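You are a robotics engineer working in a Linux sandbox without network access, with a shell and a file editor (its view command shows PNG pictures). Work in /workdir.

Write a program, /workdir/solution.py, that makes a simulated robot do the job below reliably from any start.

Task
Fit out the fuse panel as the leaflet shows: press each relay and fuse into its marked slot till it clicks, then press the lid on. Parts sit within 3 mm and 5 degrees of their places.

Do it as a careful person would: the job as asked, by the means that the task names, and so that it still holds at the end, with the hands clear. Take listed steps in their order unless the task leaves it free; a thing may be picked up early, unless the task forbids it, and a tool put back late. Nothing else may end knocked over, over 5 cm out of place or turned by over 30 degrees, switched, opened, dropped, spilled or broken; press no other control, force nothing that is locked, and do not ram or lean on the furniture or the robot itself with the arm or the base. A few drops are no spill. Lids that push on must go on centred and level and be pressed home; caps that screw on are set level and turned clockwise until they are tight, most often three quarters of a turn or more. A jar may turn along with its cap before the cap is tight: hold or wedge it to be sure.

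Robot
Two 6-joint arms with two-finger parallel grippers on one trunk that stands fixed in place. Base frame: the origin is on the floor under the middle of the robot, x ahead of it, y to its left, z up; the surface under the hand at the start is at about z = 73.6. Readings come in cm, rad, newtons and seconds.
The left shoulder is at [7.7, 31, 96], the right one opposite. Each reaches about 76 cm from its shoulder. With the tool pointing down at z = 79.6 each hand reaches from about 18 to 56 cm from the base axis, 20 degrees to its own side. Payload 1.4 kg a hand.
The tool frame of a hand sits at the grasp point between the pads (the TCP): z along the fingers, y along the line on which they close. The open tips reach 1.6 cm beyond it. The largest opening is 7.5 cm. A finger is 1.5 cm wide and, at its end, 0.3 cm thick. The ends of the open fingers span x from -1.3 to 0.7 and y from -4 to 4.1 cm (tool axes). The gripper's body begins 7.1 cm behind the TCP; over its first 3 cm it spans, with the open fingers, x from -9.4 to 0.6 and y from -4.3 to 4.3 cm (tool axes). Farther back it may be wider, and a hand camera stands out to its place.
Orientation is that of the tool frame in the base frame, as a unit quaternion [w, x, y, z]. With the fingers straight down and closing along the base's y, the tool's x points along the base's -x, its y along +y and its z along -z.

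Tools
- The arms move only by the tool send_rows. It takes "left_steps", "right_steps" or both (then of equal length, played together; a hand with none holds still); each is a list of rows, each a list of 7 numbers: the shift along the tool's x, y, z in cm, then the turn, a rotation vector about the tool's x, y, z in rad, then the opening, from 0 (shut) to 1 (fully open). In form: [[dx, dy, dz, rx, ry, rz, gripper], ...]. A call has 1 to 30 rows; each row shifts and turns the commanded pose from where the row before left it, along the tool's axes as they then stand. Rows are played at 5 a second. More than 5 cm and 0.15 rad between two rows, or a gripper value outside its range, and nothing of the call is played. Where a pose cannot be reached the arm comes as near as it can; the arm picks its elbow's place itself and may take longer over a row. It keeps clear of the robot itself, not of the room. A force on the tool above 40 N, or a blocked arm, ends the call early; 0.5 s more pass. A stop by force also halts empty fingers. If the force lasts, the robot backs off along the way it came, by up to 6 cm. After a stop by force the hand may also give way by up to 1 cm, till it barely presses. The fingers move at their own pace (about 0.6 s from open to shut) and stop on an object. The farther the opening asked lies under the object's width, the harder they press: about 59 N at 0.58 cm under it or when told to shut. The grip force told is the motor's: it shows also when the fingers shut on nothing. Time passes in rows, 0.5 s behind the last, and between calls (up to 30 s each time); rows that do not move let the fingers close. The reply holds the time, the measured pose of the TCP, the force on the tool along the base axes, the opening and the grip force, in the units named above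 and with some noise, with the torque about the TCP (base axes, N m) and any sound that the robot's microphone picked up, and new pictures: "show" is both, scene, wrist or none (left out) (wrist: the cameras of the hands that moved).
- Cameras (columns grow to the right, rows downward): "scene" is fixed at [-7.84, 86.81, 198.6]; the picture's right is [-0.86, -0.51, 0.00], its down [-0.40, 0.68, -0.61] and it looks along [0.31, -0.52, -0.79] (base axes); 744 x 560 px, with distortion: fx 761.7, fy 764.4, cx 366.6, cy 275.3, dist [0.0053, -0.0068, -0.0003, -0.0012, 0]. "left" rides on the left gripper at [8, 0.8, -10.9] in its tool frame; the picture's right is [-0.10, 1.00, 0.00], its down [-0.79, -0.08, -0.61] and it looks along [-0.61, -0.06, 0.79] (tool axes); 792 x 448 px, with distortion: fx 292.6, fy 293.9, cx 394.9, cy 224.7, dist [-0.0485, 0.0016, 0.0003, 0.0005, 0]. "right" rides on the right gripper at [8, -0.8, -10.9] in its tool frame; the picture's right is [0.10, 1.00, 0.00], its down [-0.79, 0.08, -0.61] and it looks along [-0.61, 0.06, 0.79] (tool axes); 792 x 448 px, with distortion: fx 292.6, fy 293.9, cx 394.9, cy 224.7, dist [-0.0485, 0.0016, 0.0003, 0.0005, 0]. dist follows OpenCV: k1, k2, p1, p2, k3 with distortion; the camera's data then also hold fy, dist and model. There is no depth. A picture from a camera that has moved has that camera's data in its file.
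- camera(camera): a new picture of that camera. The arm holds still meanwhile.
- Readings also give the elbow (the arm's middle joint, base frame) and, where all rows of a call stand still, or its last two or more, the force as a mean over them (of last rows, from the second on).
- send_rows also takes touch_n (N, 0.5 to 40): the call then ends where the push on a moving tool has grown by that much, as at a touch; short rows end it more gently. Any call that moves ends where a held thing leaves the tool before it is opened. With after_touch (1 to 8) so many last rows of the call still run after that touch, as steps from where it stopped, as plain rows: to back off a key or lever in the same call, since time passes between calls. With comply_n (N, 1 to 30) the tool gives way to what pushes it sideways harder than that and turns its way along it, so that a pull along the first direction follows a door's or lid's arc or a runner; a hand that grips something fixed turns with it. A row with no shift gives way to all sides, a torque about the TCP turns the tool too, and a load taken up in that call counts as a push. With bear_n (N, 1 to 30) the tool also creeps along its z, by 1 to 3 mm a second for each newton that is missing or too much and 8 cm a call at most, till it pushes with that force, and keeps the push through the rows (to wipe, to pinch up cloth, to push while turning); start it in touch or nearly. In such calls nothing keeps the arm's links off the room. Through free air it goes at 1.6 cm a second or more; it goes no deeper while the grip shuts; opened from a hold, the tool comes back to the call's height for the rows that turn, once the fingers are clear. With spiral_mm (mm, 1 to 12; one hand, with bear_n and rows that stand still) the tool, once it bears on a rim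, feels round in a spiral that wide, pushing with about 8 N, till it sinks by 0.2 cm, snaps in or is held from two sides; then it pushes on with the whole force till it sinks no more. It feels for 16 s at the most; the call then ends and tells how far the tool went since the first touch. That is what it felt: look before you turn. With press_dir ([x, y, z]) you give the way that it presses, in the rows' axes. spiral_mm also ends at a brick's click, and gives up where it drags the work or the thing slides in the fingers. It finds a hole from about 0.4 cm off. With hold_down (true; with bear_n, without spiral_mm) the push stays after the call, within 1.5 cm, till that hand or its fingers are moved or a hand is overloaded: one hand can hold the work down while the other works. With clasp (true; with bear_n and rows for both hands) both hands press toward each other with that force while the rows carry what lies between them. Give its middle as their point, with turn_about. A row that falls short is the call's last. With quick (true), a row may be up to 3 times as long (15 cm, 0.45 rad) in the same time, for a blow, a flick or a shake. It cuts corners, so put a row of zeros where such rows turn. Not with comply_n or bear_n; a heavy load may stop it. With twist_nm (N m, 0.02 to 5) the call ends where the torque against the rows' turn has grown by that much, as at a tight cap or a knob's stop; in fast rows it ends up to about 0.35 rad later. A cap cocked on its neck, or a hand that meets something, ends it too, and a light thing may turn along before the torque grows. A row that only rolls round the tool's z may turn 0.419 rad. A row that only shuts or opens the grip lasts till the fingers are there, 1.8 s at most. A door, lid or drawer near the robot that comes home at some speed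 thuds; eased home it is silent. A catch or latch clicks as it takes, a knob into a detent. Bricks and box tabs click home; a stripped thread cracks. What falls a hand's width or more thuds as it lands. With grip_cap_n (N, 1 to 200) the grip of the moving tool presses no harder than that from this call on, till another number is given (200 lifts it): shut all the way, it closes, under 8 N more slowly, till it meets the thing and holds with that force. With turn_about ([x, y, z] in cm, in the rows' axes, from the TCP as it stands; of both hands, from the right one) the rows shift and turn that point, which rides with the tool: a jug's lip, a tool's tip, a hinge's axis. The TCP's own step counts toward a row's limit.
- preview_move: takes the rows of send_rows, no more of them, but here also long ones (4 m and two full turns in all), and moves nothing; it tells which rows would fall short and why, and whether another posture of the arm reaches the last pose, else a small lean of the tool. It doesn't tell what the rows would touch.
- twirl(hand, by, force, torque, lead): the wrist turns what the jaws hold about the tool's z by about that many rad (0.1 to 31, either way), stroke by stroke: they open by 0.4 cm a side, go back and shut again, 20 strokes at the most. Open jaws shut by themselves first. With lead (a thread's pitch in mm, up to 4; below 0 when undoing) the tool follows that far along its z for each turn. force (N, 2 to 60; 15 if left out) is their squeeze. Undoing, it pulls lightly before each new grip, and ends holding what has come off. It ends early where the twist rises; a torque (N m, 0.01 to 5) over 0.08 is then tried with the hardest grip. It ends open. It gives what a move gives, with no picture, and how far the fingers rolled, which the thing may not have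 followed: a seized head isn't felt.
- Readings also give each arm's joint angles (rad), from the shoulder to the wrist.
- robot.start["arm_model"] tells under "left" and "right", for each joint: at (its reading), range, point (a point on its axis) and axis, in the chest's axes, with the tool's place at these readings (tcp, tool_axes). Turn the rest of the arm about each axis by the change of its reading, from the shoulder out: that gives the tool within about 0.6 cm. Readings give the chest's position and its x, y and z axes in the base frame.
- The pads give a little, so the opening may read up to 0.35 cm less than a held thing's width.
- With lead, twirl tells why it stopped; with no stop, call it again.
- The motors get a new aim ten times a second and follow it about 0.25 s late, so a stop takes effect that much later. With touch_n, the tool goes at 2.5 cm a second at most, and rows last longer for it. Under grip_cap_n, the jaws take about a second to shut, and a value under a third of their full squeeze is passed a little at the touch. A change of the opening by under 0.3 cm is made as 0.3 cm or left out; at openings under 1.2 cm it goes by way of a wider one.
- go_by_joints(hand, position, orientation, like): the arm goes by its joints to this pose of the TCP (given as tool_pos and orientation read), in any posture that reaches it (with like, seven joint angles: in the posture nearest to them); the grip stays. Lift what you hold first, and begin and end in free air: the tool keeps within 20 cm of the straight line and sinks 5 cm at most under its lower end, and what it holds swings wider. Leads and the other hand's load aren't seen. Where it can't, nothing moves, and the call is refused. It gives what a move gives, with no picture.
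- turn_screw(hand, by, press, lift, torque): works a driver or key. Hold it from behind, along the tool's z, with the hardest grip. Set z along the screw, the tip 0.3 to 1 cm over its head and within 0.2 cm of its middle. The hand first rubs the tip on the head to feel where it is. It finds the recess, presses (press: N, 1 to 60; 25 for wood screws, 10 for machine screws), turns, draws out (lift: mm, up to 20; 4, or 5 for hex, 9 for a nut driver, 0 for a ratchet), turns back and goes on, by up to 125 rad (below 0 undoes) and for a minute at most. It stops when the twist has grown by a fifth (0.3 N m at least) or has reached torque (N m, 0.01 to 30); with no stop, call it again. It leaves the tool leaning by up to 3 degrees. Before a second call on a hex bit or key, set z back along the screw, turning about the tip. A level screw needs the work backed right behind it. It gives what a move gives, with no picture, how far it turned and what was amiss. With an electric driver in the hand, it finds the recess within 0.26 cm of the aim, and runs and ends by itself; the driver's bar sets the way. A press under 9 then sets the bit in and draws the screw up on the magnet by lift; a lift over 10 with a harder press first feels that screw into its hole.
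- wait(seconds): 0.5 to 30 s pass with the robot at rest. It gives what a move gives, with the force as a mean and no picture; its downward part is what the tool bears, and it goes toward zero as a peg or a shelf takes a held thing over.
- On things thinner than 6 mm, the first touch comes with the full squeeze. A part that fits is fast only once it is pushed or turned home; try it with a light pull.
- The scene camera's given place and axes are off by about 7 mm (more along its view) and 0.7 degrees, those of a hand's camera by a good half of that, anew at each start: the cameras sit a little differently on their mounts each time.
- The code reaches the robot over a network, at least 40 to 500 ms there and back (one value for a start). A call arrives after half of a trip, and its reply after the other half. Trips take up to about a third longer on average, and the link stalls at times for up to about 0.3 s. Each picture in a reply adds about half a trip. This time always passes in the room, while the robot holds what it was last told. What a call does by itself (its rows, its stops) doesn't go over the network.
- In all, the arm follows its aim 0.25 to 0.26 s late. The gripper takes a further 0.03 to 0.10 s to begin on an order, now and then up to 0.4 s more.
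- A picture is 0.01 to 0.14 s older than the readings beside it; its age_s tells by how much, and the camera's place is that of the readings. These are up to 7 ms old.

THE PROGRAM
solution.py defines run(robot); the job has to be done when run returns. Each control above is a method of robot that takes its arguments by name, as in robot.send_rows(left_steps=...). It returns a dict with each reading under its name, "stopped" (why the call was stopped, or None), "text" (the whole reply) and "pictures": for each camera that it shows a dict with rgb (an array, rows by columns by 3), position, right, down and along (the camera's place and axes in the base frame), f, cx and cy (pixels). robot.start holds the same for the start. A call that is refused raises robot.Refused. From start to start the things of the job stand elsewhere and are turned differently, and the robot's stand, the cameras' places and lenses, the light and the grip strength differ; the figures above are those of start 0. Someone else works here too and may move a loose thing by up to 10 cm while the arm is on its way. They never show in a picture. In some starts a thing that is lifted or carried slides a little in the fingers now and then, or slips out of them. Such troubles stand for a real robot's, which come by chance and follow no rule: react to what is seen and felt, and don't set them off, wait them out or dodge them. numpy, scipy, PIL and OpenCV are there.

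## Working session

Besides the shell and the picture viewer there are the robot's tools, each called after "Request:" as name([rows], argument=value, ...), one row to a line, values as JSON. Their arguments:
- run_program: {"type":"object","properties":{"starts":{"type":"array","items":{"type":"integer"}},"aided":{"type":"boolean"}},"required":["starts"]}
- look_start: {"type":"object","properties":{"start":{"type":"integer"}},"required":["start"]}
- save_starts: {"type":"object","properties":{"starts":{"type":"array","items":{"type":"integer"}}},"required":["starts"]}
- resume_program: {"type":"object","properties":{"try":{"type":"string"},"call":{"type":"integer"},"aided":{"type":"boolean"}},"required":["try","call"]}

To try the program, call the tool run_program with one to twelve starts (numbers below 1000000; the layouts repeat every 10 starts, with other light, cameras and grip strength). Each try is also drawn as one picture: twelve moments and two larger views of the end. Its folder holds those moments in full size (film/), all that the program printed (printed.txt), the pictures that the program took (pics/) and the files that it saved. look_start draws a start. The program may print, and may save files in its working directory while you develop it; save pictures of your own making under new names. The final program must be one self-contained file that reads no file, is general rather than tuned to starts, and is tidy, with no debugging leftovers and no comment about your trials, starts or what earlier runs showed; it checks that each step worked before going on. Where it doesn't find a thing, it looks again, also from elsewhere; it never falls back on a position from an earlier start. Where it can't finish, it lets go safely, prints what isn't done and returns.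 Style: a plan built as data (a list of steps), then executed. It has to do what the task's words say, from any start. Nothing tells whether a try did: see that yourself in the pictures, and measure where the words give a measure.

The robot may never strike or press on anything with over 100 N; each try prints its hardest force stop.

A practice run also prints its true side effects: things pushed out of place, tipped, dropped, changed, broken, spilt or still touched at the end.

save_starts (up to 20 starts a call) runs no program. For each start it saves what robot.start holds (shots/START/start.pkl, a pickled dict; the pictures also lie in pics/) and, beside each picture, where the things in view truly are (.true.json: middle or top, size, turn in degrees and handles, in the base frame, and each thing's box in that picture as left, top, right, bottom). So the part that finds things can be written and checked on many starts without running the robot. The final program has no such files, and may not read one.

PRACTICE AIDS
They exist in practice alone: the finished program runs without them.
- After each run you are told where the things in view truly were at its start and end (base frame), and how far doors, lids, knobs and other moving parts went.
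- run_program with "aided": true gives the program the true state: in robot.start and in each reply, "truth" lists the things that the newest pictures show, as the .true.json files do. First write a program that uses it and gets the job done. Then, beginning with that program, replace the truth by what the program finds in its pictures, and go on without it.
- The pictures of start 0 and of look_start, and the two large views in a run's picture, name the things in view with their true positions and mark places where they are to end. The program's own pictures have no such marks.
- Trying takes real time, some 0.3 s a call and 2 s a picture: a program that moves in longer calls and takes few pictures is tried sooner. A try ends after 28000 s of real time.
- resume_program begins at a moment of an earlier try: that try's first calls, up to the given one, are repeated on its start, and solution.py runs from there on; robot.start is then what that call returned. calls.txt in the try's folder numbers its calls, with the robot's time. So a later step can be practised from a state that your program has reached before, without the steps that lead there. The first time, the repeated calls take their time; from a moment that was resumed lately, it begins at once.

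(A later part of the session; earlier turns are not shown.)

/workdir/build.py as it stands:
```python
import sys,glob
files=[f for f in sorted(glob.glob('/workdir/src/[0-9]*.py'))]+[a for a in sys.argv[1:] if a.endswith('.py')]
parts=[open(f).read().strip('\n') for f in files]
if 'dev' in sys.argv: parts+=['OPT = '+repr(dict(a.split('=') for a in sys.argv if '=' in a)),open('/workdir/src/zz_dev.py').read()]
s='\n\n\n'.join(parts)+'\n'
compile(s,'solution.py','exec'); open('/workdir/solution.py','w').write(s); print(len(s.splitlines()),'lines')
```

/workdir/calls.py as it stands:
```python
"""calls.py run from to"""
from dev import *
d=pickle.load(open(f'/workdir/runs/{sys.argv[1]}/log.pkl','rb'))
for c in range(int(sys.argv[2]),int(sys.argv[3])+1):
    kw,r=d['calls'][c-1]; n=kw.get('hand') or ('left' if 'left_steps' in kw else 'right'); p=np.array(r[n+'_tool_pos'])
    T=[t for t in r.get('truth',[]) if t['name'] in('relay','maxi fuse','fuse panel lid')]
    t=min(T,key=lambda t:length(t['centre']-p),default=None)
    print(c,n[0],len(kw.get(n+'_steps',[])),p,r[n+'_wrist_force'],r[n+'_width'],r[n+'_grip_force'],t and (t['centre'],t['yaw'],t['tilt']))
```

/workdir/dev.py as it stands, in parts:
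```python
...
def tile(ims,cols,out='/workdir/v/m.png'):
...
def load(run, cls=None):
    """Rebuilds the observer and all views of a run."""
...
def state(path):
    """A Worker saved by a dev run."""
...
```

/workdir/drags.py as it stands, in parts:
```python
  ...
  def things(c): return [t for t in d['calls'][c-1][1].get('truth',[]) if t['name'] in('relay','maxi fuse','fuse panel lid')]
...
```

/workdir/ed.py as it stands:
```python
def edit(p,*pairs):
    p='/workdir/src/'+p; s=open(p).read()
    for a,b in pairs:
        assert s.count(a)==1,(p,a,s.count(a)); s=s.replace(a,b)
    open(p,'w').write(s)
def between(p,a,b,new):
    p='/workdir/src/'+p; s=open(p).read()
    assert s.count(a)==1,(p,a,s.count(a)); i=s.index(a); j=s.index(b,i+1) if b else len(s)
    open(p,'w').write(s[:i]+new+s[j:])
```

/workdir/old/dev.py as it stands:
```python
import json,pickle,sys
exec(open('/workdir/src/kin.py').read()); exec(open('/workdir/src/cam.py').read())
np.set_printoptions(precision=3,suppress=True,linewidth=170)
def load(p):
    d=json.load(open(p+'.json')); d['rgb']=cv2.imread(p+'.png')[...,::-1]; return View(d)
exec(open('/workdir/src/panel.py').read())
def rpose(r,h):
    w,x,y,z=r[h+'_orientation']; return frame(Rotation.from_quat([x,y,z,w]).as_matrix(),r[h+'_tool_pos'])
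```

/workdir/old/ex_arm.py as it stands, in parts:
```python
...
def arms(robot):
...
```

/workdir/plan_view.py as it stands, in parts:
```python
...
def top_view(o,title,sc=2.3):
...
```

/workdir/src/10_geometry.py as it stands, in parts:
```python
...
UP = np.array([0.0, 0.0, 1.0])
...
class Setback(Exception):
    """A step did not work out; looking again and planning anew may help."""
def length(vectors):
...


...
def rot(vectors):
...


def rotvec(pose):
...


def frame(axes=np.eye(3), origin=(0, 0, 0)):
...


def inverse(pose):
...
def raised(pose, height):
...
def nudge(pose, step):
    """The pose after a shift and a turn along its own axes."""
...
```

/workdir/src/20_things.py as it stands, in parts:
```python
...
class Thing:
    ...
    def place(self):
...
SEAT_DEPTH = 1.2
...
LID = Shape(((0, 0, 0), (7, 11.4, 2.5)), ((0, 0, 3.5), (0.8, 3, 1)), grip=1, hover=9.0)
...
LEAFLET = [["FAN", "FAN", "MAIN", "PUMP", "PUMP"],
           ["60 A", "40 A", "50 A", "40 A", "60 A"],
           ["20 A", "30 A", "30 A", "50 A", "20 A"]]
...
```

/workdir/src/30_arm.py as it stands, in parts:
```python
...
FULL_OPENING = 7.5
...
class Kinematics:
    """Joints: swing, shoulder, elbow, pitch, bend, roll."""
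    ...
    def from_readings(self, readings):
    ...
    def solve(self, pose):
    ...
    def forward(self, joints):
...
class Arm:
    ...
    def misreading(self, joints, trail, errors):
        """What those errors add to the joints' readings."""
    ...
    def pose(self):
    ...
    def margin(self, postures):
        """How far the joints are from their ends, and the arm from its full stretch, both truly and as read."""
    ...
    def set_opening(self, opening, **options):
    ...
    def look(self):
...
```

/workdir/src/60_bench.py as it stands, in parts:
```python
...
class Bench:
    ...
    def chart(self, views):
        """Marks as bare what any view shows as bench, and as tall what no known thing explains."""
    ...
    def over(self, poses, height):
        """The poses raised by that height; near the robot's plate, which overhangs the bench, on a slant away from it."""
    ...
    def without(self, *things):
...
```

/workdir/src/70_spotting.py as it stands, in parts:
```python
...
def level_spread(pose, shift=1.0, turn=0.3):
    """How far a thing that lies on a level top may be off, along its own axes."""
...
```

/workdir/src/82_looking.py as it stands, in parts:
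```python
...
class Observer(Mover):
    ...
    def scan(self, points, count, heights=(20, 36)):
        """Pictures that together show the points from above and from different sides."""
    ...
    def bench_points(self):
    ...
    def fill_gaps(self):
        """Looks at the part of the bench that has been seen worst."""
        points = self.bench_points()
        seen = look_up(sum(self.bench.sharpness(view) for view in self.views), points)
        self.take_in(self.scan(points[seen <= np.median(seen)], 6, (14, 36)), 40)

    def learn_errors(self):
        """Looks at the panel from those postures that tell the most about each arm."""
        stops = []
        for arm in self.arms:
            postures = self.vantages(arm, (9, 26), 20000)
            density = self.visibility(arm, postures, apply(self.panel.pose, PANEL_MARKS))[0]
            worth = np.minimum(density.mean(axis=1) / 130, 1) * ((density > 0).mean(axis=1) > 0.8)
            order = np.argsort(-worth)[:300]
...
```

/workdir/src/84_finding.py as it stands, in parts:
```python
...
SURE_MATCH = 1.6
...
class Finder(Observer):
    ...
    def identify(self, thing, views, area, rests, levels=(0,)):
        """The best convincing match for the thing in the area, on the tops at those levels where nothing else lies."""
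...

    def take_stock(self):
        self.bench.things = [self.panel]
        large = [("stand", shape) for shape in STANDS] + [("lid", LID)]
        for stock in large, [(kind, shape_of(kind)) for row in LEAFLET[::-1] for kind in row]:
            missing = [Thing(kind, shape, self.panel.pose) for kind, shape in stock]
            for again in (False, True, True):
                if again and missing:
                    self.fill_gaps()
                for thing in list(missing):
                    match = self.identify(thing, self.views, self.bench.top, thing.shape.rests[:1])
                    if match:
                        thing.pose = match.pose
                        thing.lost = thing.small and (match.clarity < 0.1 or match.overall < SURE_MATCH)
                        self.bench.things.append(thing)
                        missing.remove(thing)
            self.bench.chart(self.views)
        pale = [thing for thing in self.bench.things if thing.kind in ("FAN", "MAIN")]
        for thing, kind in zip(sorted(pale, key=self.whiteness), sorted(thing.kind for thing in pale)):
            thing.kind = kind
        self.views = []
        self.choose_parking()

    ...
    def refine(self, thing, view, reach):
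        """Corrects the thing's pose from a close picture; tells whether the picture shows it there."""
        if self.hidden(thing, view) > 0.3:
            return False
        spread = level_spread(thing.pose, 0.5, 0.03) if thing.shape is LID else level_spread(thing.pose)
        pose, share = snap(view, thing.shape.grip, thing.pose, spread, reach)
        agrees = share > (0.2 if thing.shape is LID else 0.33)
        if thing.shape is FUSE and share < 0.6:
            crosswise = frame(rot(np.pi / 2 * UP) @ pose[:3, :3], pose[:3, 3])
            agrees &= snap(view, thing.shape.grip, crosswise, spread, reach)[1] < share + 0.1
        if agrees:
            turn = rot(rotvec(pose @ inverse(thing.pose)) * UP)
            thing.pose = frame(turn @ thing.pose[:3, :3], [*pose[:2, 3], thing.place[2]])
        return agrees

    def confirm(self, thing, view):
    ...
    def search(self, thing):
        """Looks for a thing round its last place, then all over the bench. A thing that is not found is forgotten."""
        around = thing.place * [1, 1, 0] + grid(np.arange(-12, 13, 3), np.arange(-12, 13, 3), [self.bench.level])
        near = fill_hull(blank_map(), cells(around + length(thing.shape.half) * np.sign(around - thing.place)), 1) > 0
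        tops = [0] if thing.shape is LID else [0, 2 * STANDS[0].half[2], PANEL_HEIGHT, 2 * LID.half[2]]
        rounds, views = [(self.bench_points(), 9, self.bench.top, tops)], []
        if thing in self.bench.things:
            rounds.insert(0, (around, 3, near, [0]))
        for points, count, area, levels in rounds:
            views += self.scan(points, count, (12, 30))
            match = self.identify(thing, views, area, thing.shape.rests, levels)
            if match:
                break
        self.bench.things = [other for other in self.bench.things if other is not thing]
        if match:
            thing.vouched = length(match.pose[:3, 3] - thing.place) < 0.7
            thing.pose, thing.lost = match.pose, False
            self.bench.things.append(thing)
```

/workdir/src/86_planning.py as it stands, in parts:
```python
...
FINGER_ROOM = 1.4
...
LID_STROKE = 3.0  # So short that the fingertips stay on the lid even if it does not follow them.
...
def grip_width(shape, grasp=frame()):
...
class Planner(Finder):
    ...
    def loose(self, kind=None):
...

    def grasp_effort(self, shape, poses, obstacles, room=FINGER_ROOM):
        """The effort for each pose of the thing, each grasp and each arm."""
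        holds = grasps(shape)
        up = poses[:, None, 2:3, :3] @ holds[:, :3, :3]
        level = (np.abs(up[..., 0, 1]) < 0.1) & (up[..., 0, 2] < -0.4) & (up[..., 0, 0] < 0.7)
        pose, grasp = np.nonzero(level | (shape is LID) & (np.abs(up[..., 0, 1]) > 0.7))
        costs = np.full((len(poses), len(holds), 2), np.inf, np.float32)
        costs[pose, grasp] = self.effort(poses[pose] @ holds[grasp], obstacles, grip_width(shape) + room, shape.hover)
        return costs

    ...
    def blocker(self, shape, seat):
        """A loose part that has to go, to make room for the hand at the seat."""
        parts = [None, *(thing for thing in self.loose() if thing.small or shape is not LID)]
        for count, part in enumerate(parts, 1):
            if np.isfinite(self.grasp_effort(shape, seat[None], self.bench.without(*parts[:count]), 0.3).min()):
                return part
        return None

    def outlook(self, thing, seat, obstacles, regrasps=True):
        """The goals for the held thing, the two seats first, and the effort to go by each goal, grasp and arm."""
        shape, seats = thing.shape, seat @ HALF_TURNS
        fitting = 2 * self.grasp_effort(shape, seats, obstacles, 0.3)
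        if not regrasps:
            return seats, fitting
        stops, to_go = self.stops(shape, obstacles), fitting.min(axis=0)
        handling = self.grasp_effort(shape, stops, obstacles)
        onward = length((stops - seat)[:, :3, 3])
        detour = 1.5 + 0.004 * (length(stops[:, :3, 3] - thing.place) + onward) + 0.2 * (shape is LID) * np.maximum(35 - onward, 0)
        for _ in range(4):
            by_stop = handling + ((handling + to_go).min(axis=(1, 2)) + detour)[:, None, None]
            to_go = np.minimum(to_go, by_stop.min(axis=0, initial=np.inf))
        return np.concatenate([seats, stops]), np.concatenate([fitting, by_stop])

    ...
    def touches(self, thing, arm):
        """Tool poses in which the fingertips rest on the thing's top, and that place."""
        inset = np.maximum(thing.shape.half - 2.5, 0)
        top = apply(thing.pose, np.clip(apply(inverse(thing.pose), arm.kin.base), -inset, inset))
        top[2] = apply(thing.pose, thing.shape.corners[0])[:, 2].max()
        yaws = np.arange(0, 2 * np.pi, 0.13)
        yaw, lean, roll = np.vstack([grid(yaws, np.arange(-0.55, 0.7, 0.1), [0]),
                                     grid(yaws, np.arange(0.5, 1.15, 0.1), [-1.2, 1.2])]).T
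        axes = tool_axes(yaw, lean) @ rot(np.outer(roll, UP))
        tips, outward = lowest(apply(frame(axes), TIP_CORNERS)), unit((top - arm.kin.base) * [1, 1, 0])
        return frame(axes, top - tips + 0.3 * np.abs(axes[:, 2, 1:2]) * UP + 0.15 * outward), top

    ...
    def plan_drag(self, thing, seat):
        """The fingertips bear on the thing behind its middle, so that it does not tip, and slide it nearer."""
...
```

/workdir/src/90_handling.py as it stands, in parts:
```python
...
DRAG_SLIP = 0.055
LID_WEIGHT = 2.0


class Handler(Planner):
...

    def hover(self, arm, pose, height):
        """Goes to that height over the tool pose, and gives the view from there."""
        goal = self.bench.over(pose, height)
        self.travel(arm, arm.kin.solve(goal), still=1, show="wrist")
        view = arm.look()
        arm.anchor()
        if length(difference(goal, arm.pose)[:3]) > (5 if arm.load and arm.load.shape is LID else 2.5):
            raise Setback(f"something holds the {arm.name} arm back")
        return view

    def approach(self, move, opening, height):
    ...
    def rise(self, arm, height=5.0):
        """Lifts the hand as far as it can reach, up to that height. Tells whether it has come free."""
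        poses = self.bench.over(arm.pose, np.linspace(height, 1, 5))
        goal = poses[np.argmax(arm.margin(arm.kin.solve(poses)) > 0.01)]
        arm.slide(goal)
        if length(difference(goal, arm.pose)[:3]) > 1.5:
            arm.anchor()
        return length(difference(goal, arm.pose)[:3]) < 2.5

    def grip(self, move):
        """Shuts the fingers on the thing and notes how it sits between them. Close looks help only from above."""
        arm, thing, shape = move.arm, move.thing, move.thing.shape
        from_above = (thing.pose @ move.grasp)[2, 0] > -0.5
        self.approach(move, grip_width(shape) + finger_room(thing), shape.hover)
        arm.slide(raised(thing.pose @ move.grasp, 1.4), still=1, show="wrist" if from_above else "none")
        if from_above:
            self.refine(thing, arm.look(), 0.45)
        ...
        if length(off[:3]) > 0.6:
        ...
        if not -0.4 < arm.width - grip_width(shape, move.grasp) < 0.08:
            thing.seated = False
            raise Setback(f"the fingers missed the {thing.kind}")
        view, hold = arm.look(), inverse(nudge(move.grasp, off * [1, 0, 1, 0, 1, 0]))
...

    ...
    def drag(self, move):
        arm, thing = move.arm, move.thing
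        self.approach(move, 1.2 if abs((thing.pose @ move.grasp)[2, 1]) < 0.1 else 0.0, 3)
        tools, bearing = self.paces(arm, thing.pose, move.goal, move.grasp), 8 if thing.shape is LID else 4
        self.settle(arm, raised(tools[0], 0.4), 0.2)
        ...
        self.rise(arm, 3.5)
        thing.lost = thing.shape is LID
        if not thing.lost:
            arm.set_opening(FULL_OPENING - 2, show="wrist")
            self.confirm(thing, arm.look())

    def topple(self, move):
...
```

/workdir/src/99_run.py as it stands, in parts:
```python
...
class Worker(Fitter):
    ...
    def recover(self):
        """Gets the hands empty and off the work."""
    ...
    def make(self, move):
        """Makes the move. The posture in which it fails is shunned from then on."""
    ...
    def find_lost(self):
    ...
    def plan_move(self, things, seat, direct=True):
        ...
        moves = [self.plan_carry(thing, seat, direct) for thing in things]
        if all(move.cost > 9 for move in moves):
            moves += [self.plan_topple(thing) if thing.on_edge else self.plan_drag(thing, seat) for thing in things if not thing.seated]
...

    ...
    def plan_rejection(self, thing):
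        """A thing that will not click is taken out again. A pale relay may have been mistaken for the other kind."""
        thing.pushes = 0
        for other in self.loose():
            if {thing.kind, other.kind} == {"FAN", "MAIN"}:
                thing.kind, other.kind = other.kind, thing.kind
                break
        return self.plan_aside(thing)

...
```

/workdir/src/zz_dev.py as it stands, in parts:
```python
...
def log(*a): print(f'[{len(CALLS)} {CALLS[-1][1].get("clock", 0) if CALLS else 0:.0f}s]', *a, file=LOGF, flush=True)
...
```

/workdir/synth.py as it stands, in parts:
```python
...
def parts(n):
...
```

```bash
cd /workdir && python3 calls.py 033_start15 276 280; grep -E "MOVE|STEP|SETBACK" runs/033_start8/log.txt | sed 's/  */ /g' | cut -c1-130 | awk '{c=substr($1,2)+0} c<200 || (c>440 && c<640) || c>740'
```

```text
276 l 0 [59.09 19.87 85.18] [-3.4, -0.1, 1.3] 3.72 0.2 None
277 l 8 [58.44 19.88 81.  ] [0.3, -0.5, 1.8] 3.72 0.0 None
278 l 4 [58.6  19.9  79.81] [-1.0, 0.6, 1.2] 3.72 0.0 None
279 l 1 [58.65 20.05 79.81] [-3.9, 0.5, 2.4] 2.91 53.6 None
280 l 1 [58.74 19.98 79.91] [-1.9, 0.1, 1.2] 4.31 0.0 None
[0 0s] STEP 0 find the panel
[5 14s] STEP 1 look over the bench
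[17 65s] STEP 2 learn the arms' errors
[37 129s] STEP 3 find the parts
[37 129s] STEP 4 bring the parts within reach
[44 181s] MOVE carry FAN right 9.0 lean 42 42 X [ 62.34 -17.43 76.11] [ 38. -14. 76.11] rest 0
[57 210s] MOVE drag 30 A left 8.0 lean 37 37 [65.57 13.19 75.16] [51.57 13.19 75.16] rest 0
[60 222s] SETBACK the 30 A is not where it was
[65 234s] MOVE drag 30 A left 7.8 lean 37 37 [65.49 13.08 75.16] [51.49 13.08 75.16] rest 0
[75 265s] SETBACK the 30 A is not where it was
[81 283s] MOVE drag 30 A left 8.3 lean 14 14 X [64.53 13.61 75.16] [50.53 13.61 75.16] rest 0
[90 310s] MOVE drag 40 A left 13.0 lean 25 25 X [75.42 16.95 75.16] [71.52 14.7 75.16] rest 0
[98 331s] MOVE drag lid right 17.2 lean 17 17 X [ 72.84 -30.57 77.21] [ 71.39 -33.1 77.21] rest 0
[109 371s] MOVE drag lid right 17.0 lean 37 37 [ 71.68 -32.83 77.21] [ 69.56 -34.95 77.21] rest 0
[119 406s] MOVE drag lid right 17.0 lean 37 37 [ 69.55 -34.44 77.21] [ 68.9 -36.86 77.21] rest 0
[129 441s] MOVE drag MAIN right 9.1 lean 20 20 [ 67.59 -50.7 76.11] [ 53.59 -50.7 76.11] rest 0
[138 470s] MOVE drag lid right 17.0 lean 37 37 [ 69.36 -36.28 77.21] [ 68.71 -38.7 77.21] rest 0
[151 510s] MOVE drag lid right 17.0 lean 37 37 [ 68.44 -38.11 77.21] [ 68.44 -41.02 77.21] rest 0
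[162 547s] MOVE drag lid right 17.1 lean 37 37 [ 68.43 -41.23 77.21] [ 68.43 -43.86 77.21] rest 0
[172 582s] MOVE carry 40 A left 6.2 lean 48 48 [71.89 14.72 75.16] [38. -4. 75.16] rest 0
[186 622s] STEP 5 fit FAN into slot 1 of row 1
[186 622s] MOVE carry FAN left 7.3 lean 48 -42 X [ 37.68 -14.13 76.11] [54. 32. 77.21] rest 0
[198 672s] MOVE carry FAN left 5.0 lean 48 -42 [53.94 32.06 77.21] [44. 34. 76.11] rest 3
[454 1265s] STEP 12 fit 50 A into slot 3 of row 2
[454 1265s] MOVE carry lid right 8.1 lean 53 53 [ 68.62 -43.27 77.21] [42. 0. 77.21] rest 0
[468 1303s] MOVE carry lid right 5.7 lean 34 34 [41.75 -0.15 77.21] [ 42. -46. 77.21] rest 0
[480 1326s] MOVE carry lid right 7.9 lean 24 24 [ 41.77 -45.88 77.21] [ 40. -28. 77.21] rest 0
[492 1353s] MOVE rake lid left 5.8 lean 64 -26 X [ 39.79 -28.02 77.21] [80.82 14.65 85.23] rest 0
[518 1433s] MOVE drag 50 A left 17.3 lean 29 29 [76.37 15.72 75.16] [62.37 15.72 75.16] rest 0
[529 1465s] MOVE drag 50 A left 8.0 lean 37 37 X [62.86 15.5 75.16] [56.1 17.31 75.16] rest 0
[539 1490s] MOVE fit 50 A left 3.2 lean -33 57 [56.13 17.47 75.16] [67.15 -1.62 79.76] rest 0
[555 1527s] STEP 13 fit 40 A into slot 4 of row 2
[555 1527s] MOVE carry 40 A right 3.6 lean 12 12 [ 48.61 -14.66 75.16] [40. -6. 75.16] rest 0
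[568 1559s] MOVE fit 40 A right 1.5 lean -37 53 [39.77 -6.14 75.16] [66.99 -6.02 79.76] rest 0
[584 1594s] STEP 14 fit 60 A into slot 5 of row 2
[584 1594s] MOVE rake lid left 5.7 lean 61 -29 X [ 39.85 -27.33 77.21] [80.84 21.65 85.23] rest 0
[611 1679s] MOVE drag 60 A left 16.1 lean 25 25 [76.21 20.73 75.16] [72.71 14.67 75.16] rest 0
[619 1702s] MOVE drag 60 A left 16.3 lean 25 25 [73.31 15.15 75.16] [68.96 13.99 75.16] rest 0
[627 1720s] MOVE drag 60 A left 8.7 lean 20 20 [69.36 13.98 75.16] [55.36 13.98 75.16] rest 0
[638 1751s] MOVE carry 60 A left 3.7 lean 47 47 [55.74 13.7 75.16] [40. 8. 75.16] rest 0
[748 2001s] STEP 18 fit 50 A into slot 4 of row 3
[748 2001s] MOVE rake lid left 3.2 lean 61 -29 X [ 39.66 -27.02 77.21] [80.23 28.76 86.68] rest 0
[775 2086s] MOVE drag 50 A left 16.0 lean 20 20 [73.98 25.62 75.16] [73.98 15.62 75.16] rest 0
[782 2102s] SETBACK the left arm stopped: stopped in row 18 (left hand): the force on the tool passed its limit at 40 N (the readi
[784 2105s] MOVE drag 50 A left 16.3 lean 20 20 X [73.98 25.6 75.16] [73.98 18.6 75.16] rest 0
[786 2113s] SETBACK the 50 A is not where it was
[791 2125s] MOVE drag 50 A left 16.9 lean 25 25 [74.3 21.78 75.16] [74.3 17.28 75.16] rest 0
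[800 2147s] MOVE drag 50 A left 17.1 lean 25 25 [74.66 17.55 75.16] [73.79 17.05 75.16] rest 0
[809 2163s] MOVE drag 50 A left 17.3 lean 25 25 [74.18 17.12 75.16] [73.32 16.62 75.16] rest 0
[818 2180s] MOVE drag 50 A left 17.3 lean 25 25 [73.64 16.4 75.16] [73.14 15.53 75.16] rest 0
[826 2194s] MOVE drag 50 A left 17.0 lean 25 25 [73.47 15.93 75.16] [71.31 14.68 75.16] rest 0
[834 2210s] MOVE drag 50 A left 7.8 lean 25 25 [71.82 14.8 75.16] [57.82 14.8 75.16] rest 0
[844 2235s] MOVE carry 50 A left 3.6 lean 47 47 [58.51 14.49 75.16] [48. -8. 75.16] rest 0
[857 2259s] MOVE fit 50 A right 1.3 lean -37 53 [47.71 -7.89 75.16] [62.6 -5.86 79.76] rest 0
[876 2304s] STEP 19 fit 20 A into slot 5 of row 3
[876 2304s] MOVE carry lid right 6.6 lean 42 42 X [ 39.62 -26.79 77.21] [42. 0. 77.21] rest 0
[888 2332s] SETBACK it is out of sight or reach
[888 2332s] STEP 19 fit 20 A into slot 5 of row 3
[888 2332s] SETBACK it is out of sight or reach
[888 2332s] STEP 21 take the hands away
```

```bash
cd /workdir && cat plan_view.py; ls runs/033_start8/*.pkl
```

```text
from dev import *
def top_view(o,title,sc=2.3):
    im=np.zeros((*MAP_SIZE[::-1],3),np.uint8); b=o.bench
    im[b.top]=(40,70,50); im[b.bare]=(70,120,85); im[b.fixed==TALL]=(90,40,90); im[b.fixed==WALL]=(25,25,40)
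    fill_hull(im,cells(apply(b.chest,CORNERS*PLATE_HALF)),(110,110,130))
    for t in b.things:
        for k,box in enumerate(apply(t.pose,t.shape.corners)): fill_hull(im,cells(box),(255,255,255) if k and t.kind!='panel' else COLOURS.get(t.kind,(200,200,200) if t.kind=='stand' else (0,0,0)))
    for a in o.arms:
        for r in (3,60,75): cv2.circle(im,tuple(cells(a.kin.base).astype(int).tolist()),int(r/CELL),(255,255,0),1)
    im=np.ascontiguousarray(im[20:-20,100:600].transpose(1,0,2)[::-1,::-1]); im=cv2.resize(im,None,fx=sc*CELL,fy=sc*CELL,interpolation=cv2.INTER_AREA)
    cv2.putText(im,title,(3,14),0,.5,(255,255,0)); return im
if __name__=='__main__': tile([top_view(stocked(f'011_start{s}',Planner),s,3) for s in sys.argv[1:]],2)
runs/033_start8/log.pkl
runs/033_start8/state10_393.pkl
runs/033_start8/state11_423.pkl
runs/033_start8/state12_454.pkl
runs/033_start8/state13_555.pkl
runs/033_start8/state14_584.pkl
runs/033_start8/state15_670.pkl
runs/033_start8/state16_689.pkl
runs/033_start8/state17_718.pkl
runs/033_start8/state18_748.pkl
runs/033_start8/state19_876.pkl
runs/033_start8/state19_888.pkl
runs/033_start8/state21_888.pkl
runs/033_start8/state4_37.pkl
runs/033_start8/state5_186.pkl
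runs/033_start8/state6_230.pkl
runs/033_start8/state7_275.pkl
runs/033_start8/state8_318.pkl
runs/033_start8/state9_363.pkl
```

View /workdir/runs/033_start8/film.png

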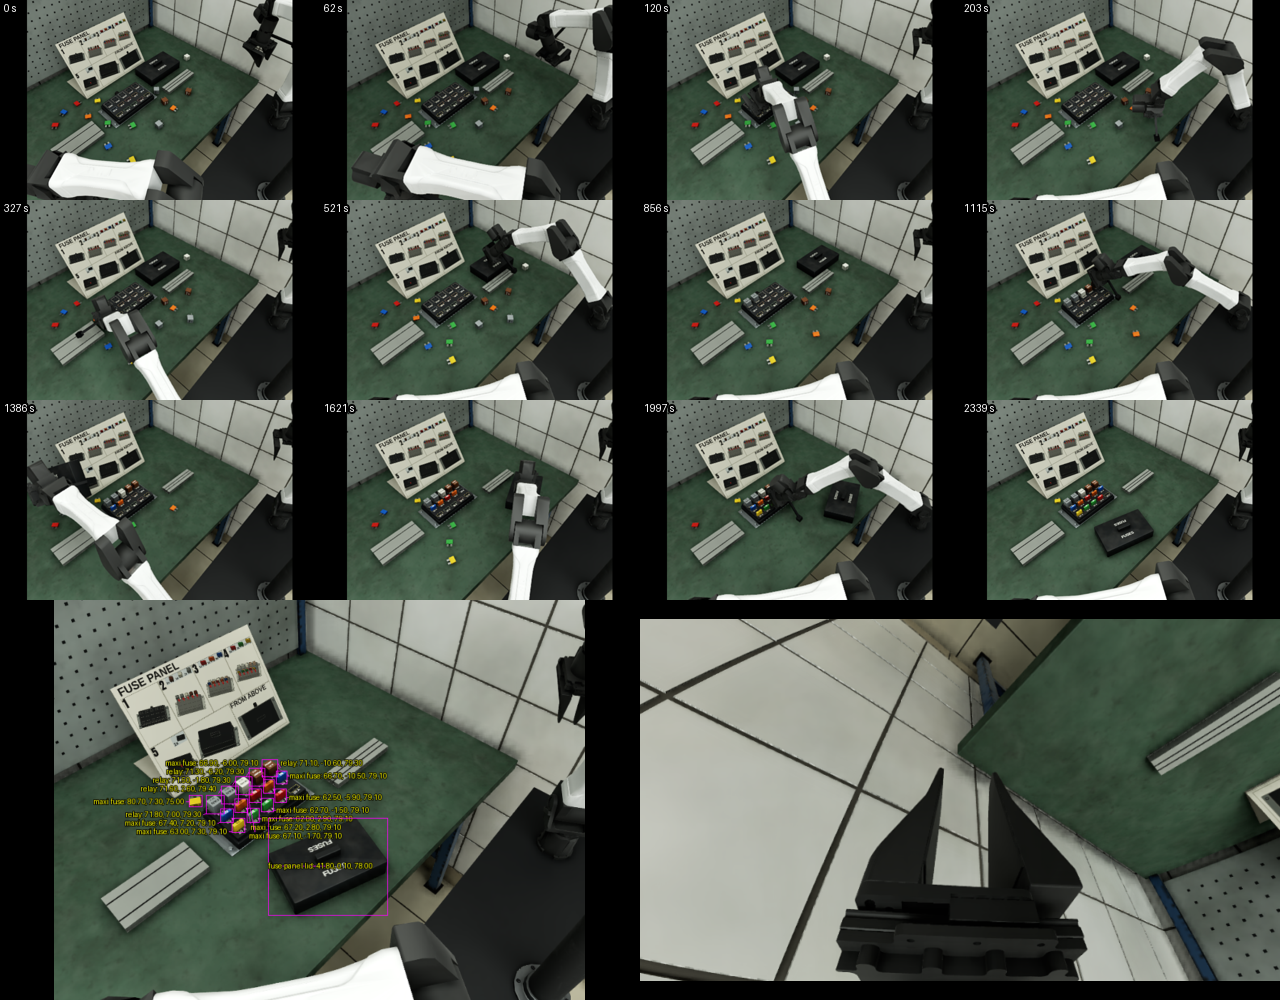

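```bash
cd /workdir && cat > /tmp/a.py <<'E'
from dev import *
R=[]
for f in sorted(glob.glob('runs/03[03]_start*/log.pkl')+glob.glob('runs/028_start*/log.pkl')):
    d=pickle.load(open(f,'rb')); ch=frame(np.transpose(d['start']['chest axes']),d['start']['chest position'])
    K={n:Kinematics(d['start']['arm_model'][n],ch) for n in('left','right')}
    for i,(kw,r) in enumerate(d['calls']):
        n=kw.get('hand') or ('left' if 'left_steps' in kw else 'right')
        e=K[n].from_readings(r[n+'_joint angles'])[2]; F=np.array(r[n+'_wrist_force'])
        R.append((e,length(F[:2])))
        if r['stopped'] and 'force' in r['stopped']:
            mv=[m for m in d['moves'] if m[0]<=i][-1]
            print(f[5:-8],i+1,n,'elbow before/after',round(mv[3][2],2),round(e,2),r['stopped'][-120:-80])
R=np.array(R)
for lo,hi in zip([-1,.1,.15,.2,.25,.3,.4,.5,.7,1],[.1,.15,.2,.25,.3,.4,.5,.7,1,4]):
    m=R[(R[:,0]>=lo)&(R[:,0]<hi),1]
    if len(m): print(lo,hi,len(m),np.percentile(m,[50,90,100]))
print(K['left'].low,K['left'].high, d['start']['arm_model']['left']['range'])
E
python3 - < /tmp/a.py
```

```text
030_start12 756 left elbow before/after 0.59 0.56  on the tool passed its limit at 40 N (t
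030_start12 797 left elbow before/after 0.77 0.78  on the tool passed its limit at 40 N (t
030_start12 801 left elbow before/after 0.74 0.76  on the tool passed its limit at 40 N (t
030_start12 922 left elbow before/after 0.81 0.81  on the tool passed its limit at 40 N (t
030_start12 926 left elbow before/after 0.79 0.72  on the tool passed its limit at 50 N (t
030_start12 930 left elbow before/after 0.68 0.69  on the tool passed its limit at 40 N (t
033_start15 67 left elbow before/after 0.5 0.54  on the tool passed its limit at 40 N (t
033_start15 924 left elbow before/after 1.59 1.64  on the tool passed its limit at 40 N (t
033_start57 82 right elbow before/after 1.04 1.08  on the tool passed its limit at 75 N (t
033_start8 781 left elbow before/after 0.68 0.65  on the tool passed its limit at 40 N (t
-1 0.1 3 [7.13 7.98 8.19]
0.1 0.15 4 [ 5.66 10.42 11.77]
0.15 0.2 31 [ 5.69 11.48 13.56]
0.2 0.25 36 [ 4.17 12.73 16.2 ]
0.25 0.3 41 [ 7.74 13.96 15.88]
0.3 0.4 259 [ 4.66 14.38 19.88]
0.4 0.5 435 [ 4.02 14.18 25.7 ]
0.5 0.7 1617 [ 3.62 12.69 33.39]
0.7 1 3050 [ 2.83 10.01 29.4 ]
1 4 14922 [ 1.43  4.88 16.21]
[-3.02 -1.54  0.15 -1.3  -1.54 -2.06] [2.58 2.06 2.81 1.78 1.54 2.06] [[-2.58309, 3.01942], [-1.53589, 2.05949], [0.0, 0.0], [0.03491, 3.05433], [-1.53589, 1.53589], [0.03491, 3.10669], [-2.05949, 2.05949]]
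```

```bash
cd /workdir && cat > /tmp/a.py <<'E'
from dev import *
np.set_printoptions(precision=3)
for run,c in (('033_start15',67),('033_start8',781)):
    d=pickle.load(open(f'runs/{run}/log.pkl','rb')); W=state(f'runs/{run}/state4_*.pkl'); a=W.arms[0]; print(a.errors[:6],a.errors[24:])
    mv=[m for m in d['moves'] if m[0]<c][-1]; P=a.kin.forward(mv[2][-1])
    for k in (c-2,c-1,c):
        j=a.kin.from_readings(d['calls'][k-1][1]['left_joint angles']); t=j+a.misreading(j,0,a.errors); print(k,'read',j,'true',t,a.kin.forward(t)[:3,3],d['calls'][k-1][1]['left_wrist_force'])
    print('cmd',mv[2][-1],P[:3,3])
    for i,r in enumerate(d['calls'][c-1][0]['left_steps'][:20]):
        P=nudge(P,np.array(r[:6])); 
        if i%2==0: print(i+1,a.kin.solve(P),P[:3,3])
E
python3 - < /tmp/a.py; cat touch.py | head -30
```

```text
[ 0.024  0.014 -0.008 -0.043 -0.017 -0.039] [-1.07   0.154 -0.081  0.001 -0.024 -0.018]
65 read [-0.031  1.264  0.486  0.805 -0.163  0.278] true [-0.019  1.198  0.621  0.698 -0.179  0.241] [67.553 26.905 77.515] [0.2, 0.3, -1.3]
66 read [-0.031  1.262  0.504  0.805 -0.161  0.279] true [-0.019  1.195  0.639  0.698 -0.177  0.242] [67.1   26.925 77.045] [15.6, 0.9, 1.8]
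67 read [-0.031  1.244  0.538  0.764 -0.154  0.264] true [-0.02   1.176  0.673  0.657 -0.17   0.227] [67.37  26.919 77.43 ] [-1.9, -0.1, -1.1]
cmd [-0.031  1.29   0.507  0.826 -0.159  0.28 ] [66.131 26.701 74.717]
1 [-0.031  1.294  0.51   0.841 -0.158  0.279] [65.59  26.722 74.233]
3 [-0.031  1.303  0.517  0.871 -0.157  0.278] [64.49  26.766 73.304]
5 [-0.032  1.293  0.529  0.862 -0.151  0.269] [64.594 26.775 73.595]
7 [-0.035  1.279  0.559  0.843 -0.139  0.251] [64.401 26.74  73.535]
9 [-0.037  1.262  0.595  0.822 -0.123  0.229] [64.163 26.805 73.467]
11 [-0.039  1.242  0.637  0.797 -0.106  0.205] [63.876 26.842 73.449]
13 [-0.043  1.22   0.682  0.772 -0.088  0.179] [63.554 26.87  73.462]
15 [-0.046  1.199  0.725  0.747 -0.068  0.152] [63.214 26.907 73.477]
17 [-0.05   1.178  0.767  0.724 -0.046  0.123] [62.855 26.948 73.496]
19 [-0.054  1.157  0.809  0.701 -0.023  0.091] [62.473 26.991 73.519]
[ 0.008  0.016 -0.006  0.007 -0.037 -0.086] [ 0.078  0.453 -0.272  0.003 -0.026  0.005]
779 read [-0.044  1.244  0.68   0.489 -0.346  1.677] true [-0.023  1.251  0.667  0.505 -0.384  1.601] [72.903 26.335 77.364] [3.6, -0.4, -1.6]
780 read [-0.044  1.248  0.685  0.491 -0.346  1.674] true [-0.023  1.256  0.672  0.507 -0.384  1.598] [72.648 26.345 76.867] [10.8, -0.8, 0.2]
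781 read [-0.157  1.278  0.654  0.457 -0.297  1.593] true [-0.135  1.284  0.646  0.47  -0.333  1.519] [72.544 19.643 76.358] [1.9, -0.4, 0.3]
cmd [-0.045  1.276  0.693  0.53  -0.337  1.666] [71.408 25.67  74.502]
1 [-0.05   1.279  0.695  0.537 -0.344  1.664] [71.098 25.271 74.101]
3 [-0.059  1.286  0.699  0.551 -0.359  1.661] [70.46  24.481 73.312]
5 [-0.064  1.287  0.699  0.546 -0.353  1.652] [70.489 24.208 73.321]
7 [-0.08   1.29   0.696  0.539 -0.343  1.639] [70.529 23.372 73.287]
9 [-0.098  1.295  0.688  0.535 -0.332  1.624] [70.57  22.387 73.263]
11 [-0.116  1.301  0.682  0.534 -0.32   1.609] [70.486 21.414 73.109]
13 [-0.134  1.305  0.674  0.535 -0.309  1.594] [70.415 20.442 73.072]
15 [-0.152  1.311  0.663  0.539 -0.297  1.58 ] [70.343 19.472 73.033]
17 [-0.17   1.318  0.649  0.544 -0.286  1.565] [70.27  18.503 72.992]
19 [-0.188  1.326  0.633  0.549 -0.274  1.551] [70.222 17.532 72.969]
"""touch.py run call: things' points nearest to the hand model, in tool coordinates"""
from dev import *
o=load(sys.argv[1]); S=[PANEL,FUSE,RELAY,LID,*STANDS]
for c in map(int,sys.argv[2:]):
    rec=[r for r in o.d['views'] if r['call']<=c][-1]; v=view(o,rec)
    kw,r=o.d['calls'][c-1]; a=o.arms['right_steps' in kw]; a.take(dict(r)); T=a.pose
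    print(c,a.name,'width',a.width,'force',r[a.name+'_wrist_force'],'moment',r[a.name+'_moment'],'up in tool',T[2,:3],'cmd-joint torque',([m for m in o.d['moves'] if m[0]<=c][-1][2][-1]-a.joints)*JOINT_GAINS)
    F=np.array(r[a.name+'_wrist_force'])@T[:3,:3]; M=np.array(r[a.name+'_moment'])@T[:3,:3]*100
    print('  line of force through',np.cross(F,M)/(F@F),'dir',unit(F))
    cs,rs=a.balls(a.posture,a.width)
    for k,i,p,f in rec['things']:
        P=np.vstack([apply(p,c0+grid(*(np.linspace(-x,x,2+int(x/.2)) for x in h))) for c0,h in S[i].boxes])
        d=length(P[:,None]-cs)-rs; j=np.unravel_index(d.argmin(),d.shape)
        if d.min()<2.5: print('  ',k,f'{d.min():.2f}','ball',j[1],apply(inverse(T),cs[j[1]]),rs[j[1]],'point',apply(inverse(T),P[j[0]]))
```

```bash
cd /workdir && cat > /tmp/a.py <<'E'
from ed import *
edit('84_finding.py',
('''            for again in (False, True, True):
                if again and missing:
                    self.fill_gaps()
                for thing in list(missing):
                    match = self.identify(thing, self.views, self.bench.top, thing.shape.rests[:1])
                    if match:
                        thing.pose = match.pose
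                        thing.lost = thing.small and (match.clarity < 0.1 or match.overall < SURE_MATCH)
                        self.bench.things.append(thing)
                        missing.remove(thing)
            self.bench.chart(self.views)
''','''            missing = self.enter(missing, self.views)
            for look_again in self.fill_gaps, self.look_afresh:
                missing = missing and self.enter(missing, look_again())
            self.bench.chart(self.views)
'''),
('''    def take_stock(self):
''','''    def enter(self, things, views):
        """Puts those of the things on the chart that the views show, and gives the others."""
        for thing in things:
            match = self.identify(thing, views, self.bench.top, thing.shape.rests[:1])
            if match:
                thing.pose = match.pose
                thing.lost = thing.small and (match.clarity < 0.1 or match.overall < SURE_MATCH)
                self.bench.things.append(thing)
        return [thing for thing in things if thing not in self.bench.things]

    def take_stock(self):
'''),
('''level_spread(thing.pose, 0.5, 0.03) if thing.shape is LID else''','''level_spread(thing.pose, 0.5, 0.03) if thing.shape is LID or thing.seated else'''),
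('''        if agrees:
            turn = rot(rotvec(pose @ inverse(thing.pose)) * UP)
            thing.pose = frame(turn @ thing.pose[:3, :3], [*pose[:2, 3], thing.place[2]])
''','''        turn = rotvec(pose @ inverse(thing.pose)) * UP
        if agrees and not (thing.seated and length(turn) > 0.08):
            thing.pose = frame(rot(turn) @ thing.pose[:3, :3], [*pose[:2, 3], thing.place[2]])
'''))
edit('82_looking.py',
('''        """Looks at the part of the bench that has been seen worst."""''','''        """Looks at the part of the bench that has been seen worst, and gives all views so far."""'''),
('''(14, 36)), 40)
''','''(14, 36)), 40)
        return self.views

    def look_afresh(self):
        """New views of the whole bench, for things that were moved between the old ones."""
        views = self.scan(self.bench_points(), 9)
        self.views += views
        return views
'''))
edit('90_handling.py',
('''    def hover(self, arm, pose, height):
        """Goes to that height over the tool pose, and gives the view from there."""
        goal = self.bench.over(pose, height)
''','''    def above(self, arm, pose, height):
        """The tool pose raised as far as the arm can reach, up to that height."""
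        poses = self.bench.over(pose, np.linspace(height, 1, 5))
        return poses[np.argmax(arm.margin(arm.kin.solve(poses)) > 0.01)]

    def hover(self, arm, pose, height):
        """Goes to that height over the tool pose, and gives the view from there."""
        goal = self.above(arm, pose, height)
'''),
('''        """Lifts the hand as far as it can reach, up to that height. Tells whether it has come free."""
        poses = self.bench.over(arm.pose, np.linspace(height, 1, 5))
        goal = poses[np.argmax(arm.margin(arm.kin.solve(poses)) > 0.01)]
''','''        """Lifts the hand, and tells whether it has come free."""
        goal = self.above(arm, arm.pose, height)
'''),
('''            thing.seated = False
            raise Setback(f"the fingers missed''','''            thing.seated &= arm.width > 0.4
            raise Setback(f"the fingers missed'''),
('''8 if thing.shape is LID else 4''','''LID_BEARING if thing.shape is LID else 4'''),
('''LID_WEIGHT = 2.0
''','''LID_WEIGHT = 2.0
LID_BEARING = 12.0
'''),
('''        arm, thing = move.arm, move.thing
        self.approach(move, 1.2''','''        arm, thing, start = move.arm, move.thing, move.thing.place
        self.approach(move, 1.2'''),
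('''        thing.lost = thing.shape is LID
        if not thing.lost:
            arm.set_opening(FULL_OPENING - 2, show="wrist")
            self.confirm(thing, arm.look())
''','''        if thing.small:
            arm.set_opening(FULL_OPENING - 2, show="wrist")
            self.confirm(thing, arm.look())
        else:
            self.search(thing)
            if length(thing.place - start) < length(thing.place - move.goal[:3, 3]):
                raise Setback("the lid does not follow the fingers")
'''))
edit('84_finding.py',
('''        rounds, views = [(self.bench_points(), 9, self.bench.top, tops)], []
''','''        rounds, views, thing.lost = [(self.bench_points(), 9, self.bench.top, tops)], [], True
'''))
edit('86_planning.py',
('''room=FINGER_ROOM):
        """The effort for each pose''','''room=FINGER_ROOM, hover=5):
        """The effort for each pose'''),
('''grip_width(shape) + room, shape.hover)''','''grip_width(shape) + room, hover)'''),
('''self.bench.without(*parts[:count]), 0.3)''','''self.bench.without(*parts[:count]), 0.3, shape.hover)'''),
('''self.grasp_effort(shape, seats, obstacles, 0.3)''','''self.grasp_effort(shape, seats, obstacles, 0.3, shape.hover)'''),
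('''np.maximum(thing.shape.half - 2.5, 0)''','''np.maximum(thing.shape.half - LID_STROKE - 1.5, 0)'''))
edit('99_run.py',
('''if all(move.cost > 9 for move in moves):''','''if all(move.cost > (9 if thing.small else 99) for move, thing in zip(moves, things)):'''),
('''        thing.pushes = 0
        for other in self.loose():
            if {thing.kind, other.kind} == {"FAN", "MAIN"}:
                thing.kind, other.kind = other.kind, thing.kind
                break
''','''        thing.pushes, kind = 0, {"FAN": "MAIN", "MAIN": "FAN"}.get(thing.kind)
        if kind and sum(other.kind == kind and other.clicked for other in self.bench.things) < LEAFLET[0].count(kind):
            for other in self.loose(kind)[:1]:
                other.kind = thing.kind
            thing.kind = kind
'''))
E
python3 - < /tmp/a.py; grep -n "inset" -B2 -A4 src/86_planning.py
```

```text
178-    def touches(self, thing, arm):
179-        """Tool poses in which the fingertips rest on the thing's top, and that place."""
180:        inset = np.maximum(thing.shape.half - LID_STROKE - 1.5, 0)
181:        top = apply(thing.pose, np.clip(apply(inverse(thing.pose), arm.kin.base), -inset, inset))
182-        top[2] = apply(thing.pose, thing.shape.corners[0])[:, 2].max()
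183-        yaws = np.arange(0, 2 * np.pi, 0.13)
184-        yaw, lean, roll = np.vstack([grid(yaws, np.arange(-0.55, 0.7, 0.1), [0]),
185-                                     grid(yaws, np.arange(0.5, 1.15, 0.1), [-1.2, 1.2])]).T
```

```bash
cd /workdir && cat > ex31.py <<'E'
def experiment(W):
    global LID_BEARING
    lid = W.loose('lid')[0]
    W.search(lid)
    for LID_BEARING in (8, 12, 16, 8, 12, 16):
        m = W.plan_drag(lid, raised(W.panel.pose, LID.half[2] - SEAT_DEPTH))
        if np.isinf(m.cost): print('no drag'); break
        start, yaw = lid.place.copy(), rotvec(lid.pose)[2]
        try: W.make(m)
        except Setback as e: print(e); W.recover(); W.find_lost()
        T = m.goal @ m.grasp
        print(LID_BEARING, 'up', T[2, :3], 'planned', m.goal[:2, 3] - start[:2], 'got', (lid.place - start)[:2], round(np.degrees(rotvec(lid.pose)[2] - yaw)))
E
python3 build.py dev cache=1 ex31.py
```

```text
2326 lines
```

Request:
run_program(starts=[12,57], aided=true)

```text
start 12: the program ran to its end; ended at 220 s after 77 calls; force stops 0; side effects: none; picture: runs/034_start12/film.png
truly, at the start (base frame, cm): relay middle [45.0, -19.6, 76.4], turned -12.0 degrees; relay middle [63.4, -12.4, 76.6], turned -88.0 degrees; relay middle [46.3, -29.2, 76.4], turned -85.0 degrees; relay middle [50.6, 3.6, 76.4], turned 49.0 degrees; relay middle [47.3, -3.3, 76.4], turned -63.0 degrees; maxi fuse middle [82.2, -4.0, 75.4], turned -4.0 degrees; maxi fuse middle [69.7, 19.4, 75.4], turned 167.0 degrees; maxi fuse middle [85.7, 32.3, 75.4], turned -97.0 degrees; maxi fuse middle [76.1, 27.5, 75.4], turned 154.0 degrees; maxi fuse middle [52.7, 11.6, 75.4], turned 102.0 degrees; maxi fuse middle [41.7, 10.3, 75.4], turned 3.0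 degrees; maxi fuse middle [78.4, 14.1, 75.4], turned -16.0 degrees; maxi fuse middle [56.0, 19.4, 75.4], turned 96.0 degrees; maxi fuse middle [76.0, 22.1, 75.4], turned 175.0 degrees; maxi fuse middle [41.9, 44.1, 75.4], turned -27.0 degrees; fuse panel lid middle [79.0, -29.8, 78.5], turned 96.0 degrees
truly, at the end (base frame, cm): relay middle [45.0, -19.6, 76.4], turned -12.0 degrees; relay middle [63.4, -12.4, 76.6], turned -88.0 degrees; relay middle [46.3, -29.2, 76.4], turned -85.0 degrees; relay middle [50.6, 3.6, 76.4], turned 49.0 degrees; relay middle [47.3, -3.3, 76.4], turned -63.0 degrees; maxi fuse middle [82.2, -4.0, 75.4], turned -4.0 degrees; maxi fuse middle [69.7, 19.4, 75.4], turned 167.0 degrees; maxi fuse middle [85.7, 32.3, 75.4], turned -97.0 degrees; maxi fuse middle [76.1, 27.5, 75.4], turned 154.0 degrees; maxi fuse middle [52.7, 11.6, 75.4], turned 102.0 degrees; maxi fuse middle [41.7, 10.3, 75.4], turned 3.0 degrees; maxi fuse middle [78.4, 14.1, 75.4], turned -16.0 degrees; maxi fuse middle [56.0, 19.4, 75.4], turned 96.0 degrees; maxi fuse middle [76.0, 22.1, 75.4], turned 175.0 degrees; maxi fuse middle [41.9, 44.1, 75.4], turned -27.0 degrees; fuse panel lid middle [78.9, -30.8, 78.5], turned 97.0 degrees
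the lid does not follow the fingers
8 up [-0.28  0.73 -0.62] planned [-1.77 -1.77] got [-0.15 -0.17] 0
the lid does not follow the fingers
12 up [-0.28 -0.73 -0.62] planned [-1.77 -1.77] got [-0.04  0.03] 0
the lid does not follow the fingers
16 up [-0.28  0.73 -0.62] planned [-1.77 -1.77] got [-0.08 -0.54] 0
the lid does not follow the fingers
8 up [-0.28 -0.73 -0.62] planned [-1.77 -1.77] got [ 0.16 -0.12] 0
the lid does not follow the fingers
12 up [-0.28 -0.73 -0.62] planned [-1.77 -1.77] got [-0.18  0.15] 1
the lid does not follow the fingers
16 up [-0.28  0.73 -0.62] planned [-1.77 -1.77] got [-0.1  -0.14] 1

start 57: the program ran to its end; ended at 190 s after 69 calls; force stops 0; side effects: none; picture: runs/034_start57/film.png
truly, at the start (base frame, cm): relay middle [54.0, -10.2, 76.1], turned 97.0 degrees; relay middle [49.1, -32.9, 76.1], turned 173.0 degrees; relay middle [47.4, -24.4, 76.1], turned 0.0 degrees; relay middle [62.6, -45.4, 76.1], turned -142.0 degrees; relay middle [53.9, 4.0, 76.1], turned -126.0 degrees; maxi fuse middle [53.4, 16.8, 75.2], turned 148.0 degrees; maxi fuse middle [53.3, 46.3, 75.2], turned -29.0 degrees; maxi fuse middle [74.5, 41.3, 75.2], turned 107.0 degrees; maxi fuse middle [41.1, 18.3, 75.2], turned 20.0 degrees; maxi fuse middle [54.6, -2.1, 75.2], turned 26.0 degrees; maxi fuse middle [69.9, 21.4, 75.2], turned 74.0 degrees; maxi fuse middle [51.0, 27.2, 75.2], turned 117.0 degrees; maxi fuse middle [69.6, 47.4, 75.2], turned 157.0 degrees; maxi fuse middle [78.3, 11.8, 75.2], turned 62.0 degrees; maxi fuse middle [42.4, 12.7, 75.2], turned 58.0 degrees; fuse panel lid middle [79.2, -31.8, 78.2], turned -67.0 degrees
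truly, at the end (base frame, cm): relay middle [54.0, -10.2, 76.1], turned 97.0 degrees; relay middle [49.1, -32.9, 76.1], turned 173.0 degrees; relay middle [47.4, -24.4, 76.1], turned 0.0 degrees; relay middle [62.6, -45.4, 76.1], turned -142.0 degrees; relay middle [53.9, 4.0, 76.1], turned -126.0 degrees; maxi fuse middle [53.4, 16.8, 75.2], turned 148.0 degrees; maxi fuse middle [53.3, 46.3, 75.2], turned -29.0 degrees; maxi fuse middle [74.5, 41.3, 75.2], turned 107.0 degrees; maxi fuse middle [41.1, 18.3, 75.2], turned 20.0 degrees; maxi fuse middle [54.6, -2.1, 75.2], turned 26.0 degrees; maxi fuse middle [69.9, 21.4, 75.2], turned 74.0 degrees; maxi fuse middle [51.0, 27.2, 75.2], turned 117.0 degrees; maxi fuse middle [69.6, 47.4, 75.2], turned 157.0 degrees; maxi fuse middle [78.3, 11.8, 75.2], turned 62.0 degrees; maxi fuse middle [42.4, 12.7, 75.2], turned 58.0 degrees; fuse panel lid middle [78.3, -29.4, 78.2], turned -69.0 degrees
the lid does not follow the fingers
8 up [-0.28 -0.73 -0.62] planned [-0.75  2.82] got [-0.18  0.41] -1
the lid does not follow the fingers
12 up [-0.28  0.73 -0.62] planned [-1.46  2.53] got [-0.22  0.52] -1
the lid does not follow the fingers
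16 up [-0.28 -0.73 -0.62] planned [-1.46  2.53] got [-0.2   0.56] -1
the lid does not follow the fingers
8 up [-0.28  0.73 -0.62] planned [-1.46  2.53] got [-0.3  -0.05] 1
the lid does not follow the fingers
12 up [-0.28 -0.73 -0.62] planned [-1.31  2.27] got [0.02 0.29] 0
the lid does not follow the fingers
16 up [-0.28  0.73 -0.62] planned [-1.46  2.53] got [-0.18  0.9 ] 0
```

```bash
cd /workdir; cat > /tmp/a.py <<'E'
from plan_view import *
tile([top_view(state(f'cache/{s}.pkl'),str(s),5)[100:430,200:900] for s in (57,12,8,15)],2)
E
python3 - < /tmp/a.py
```

```text
(no output)
```

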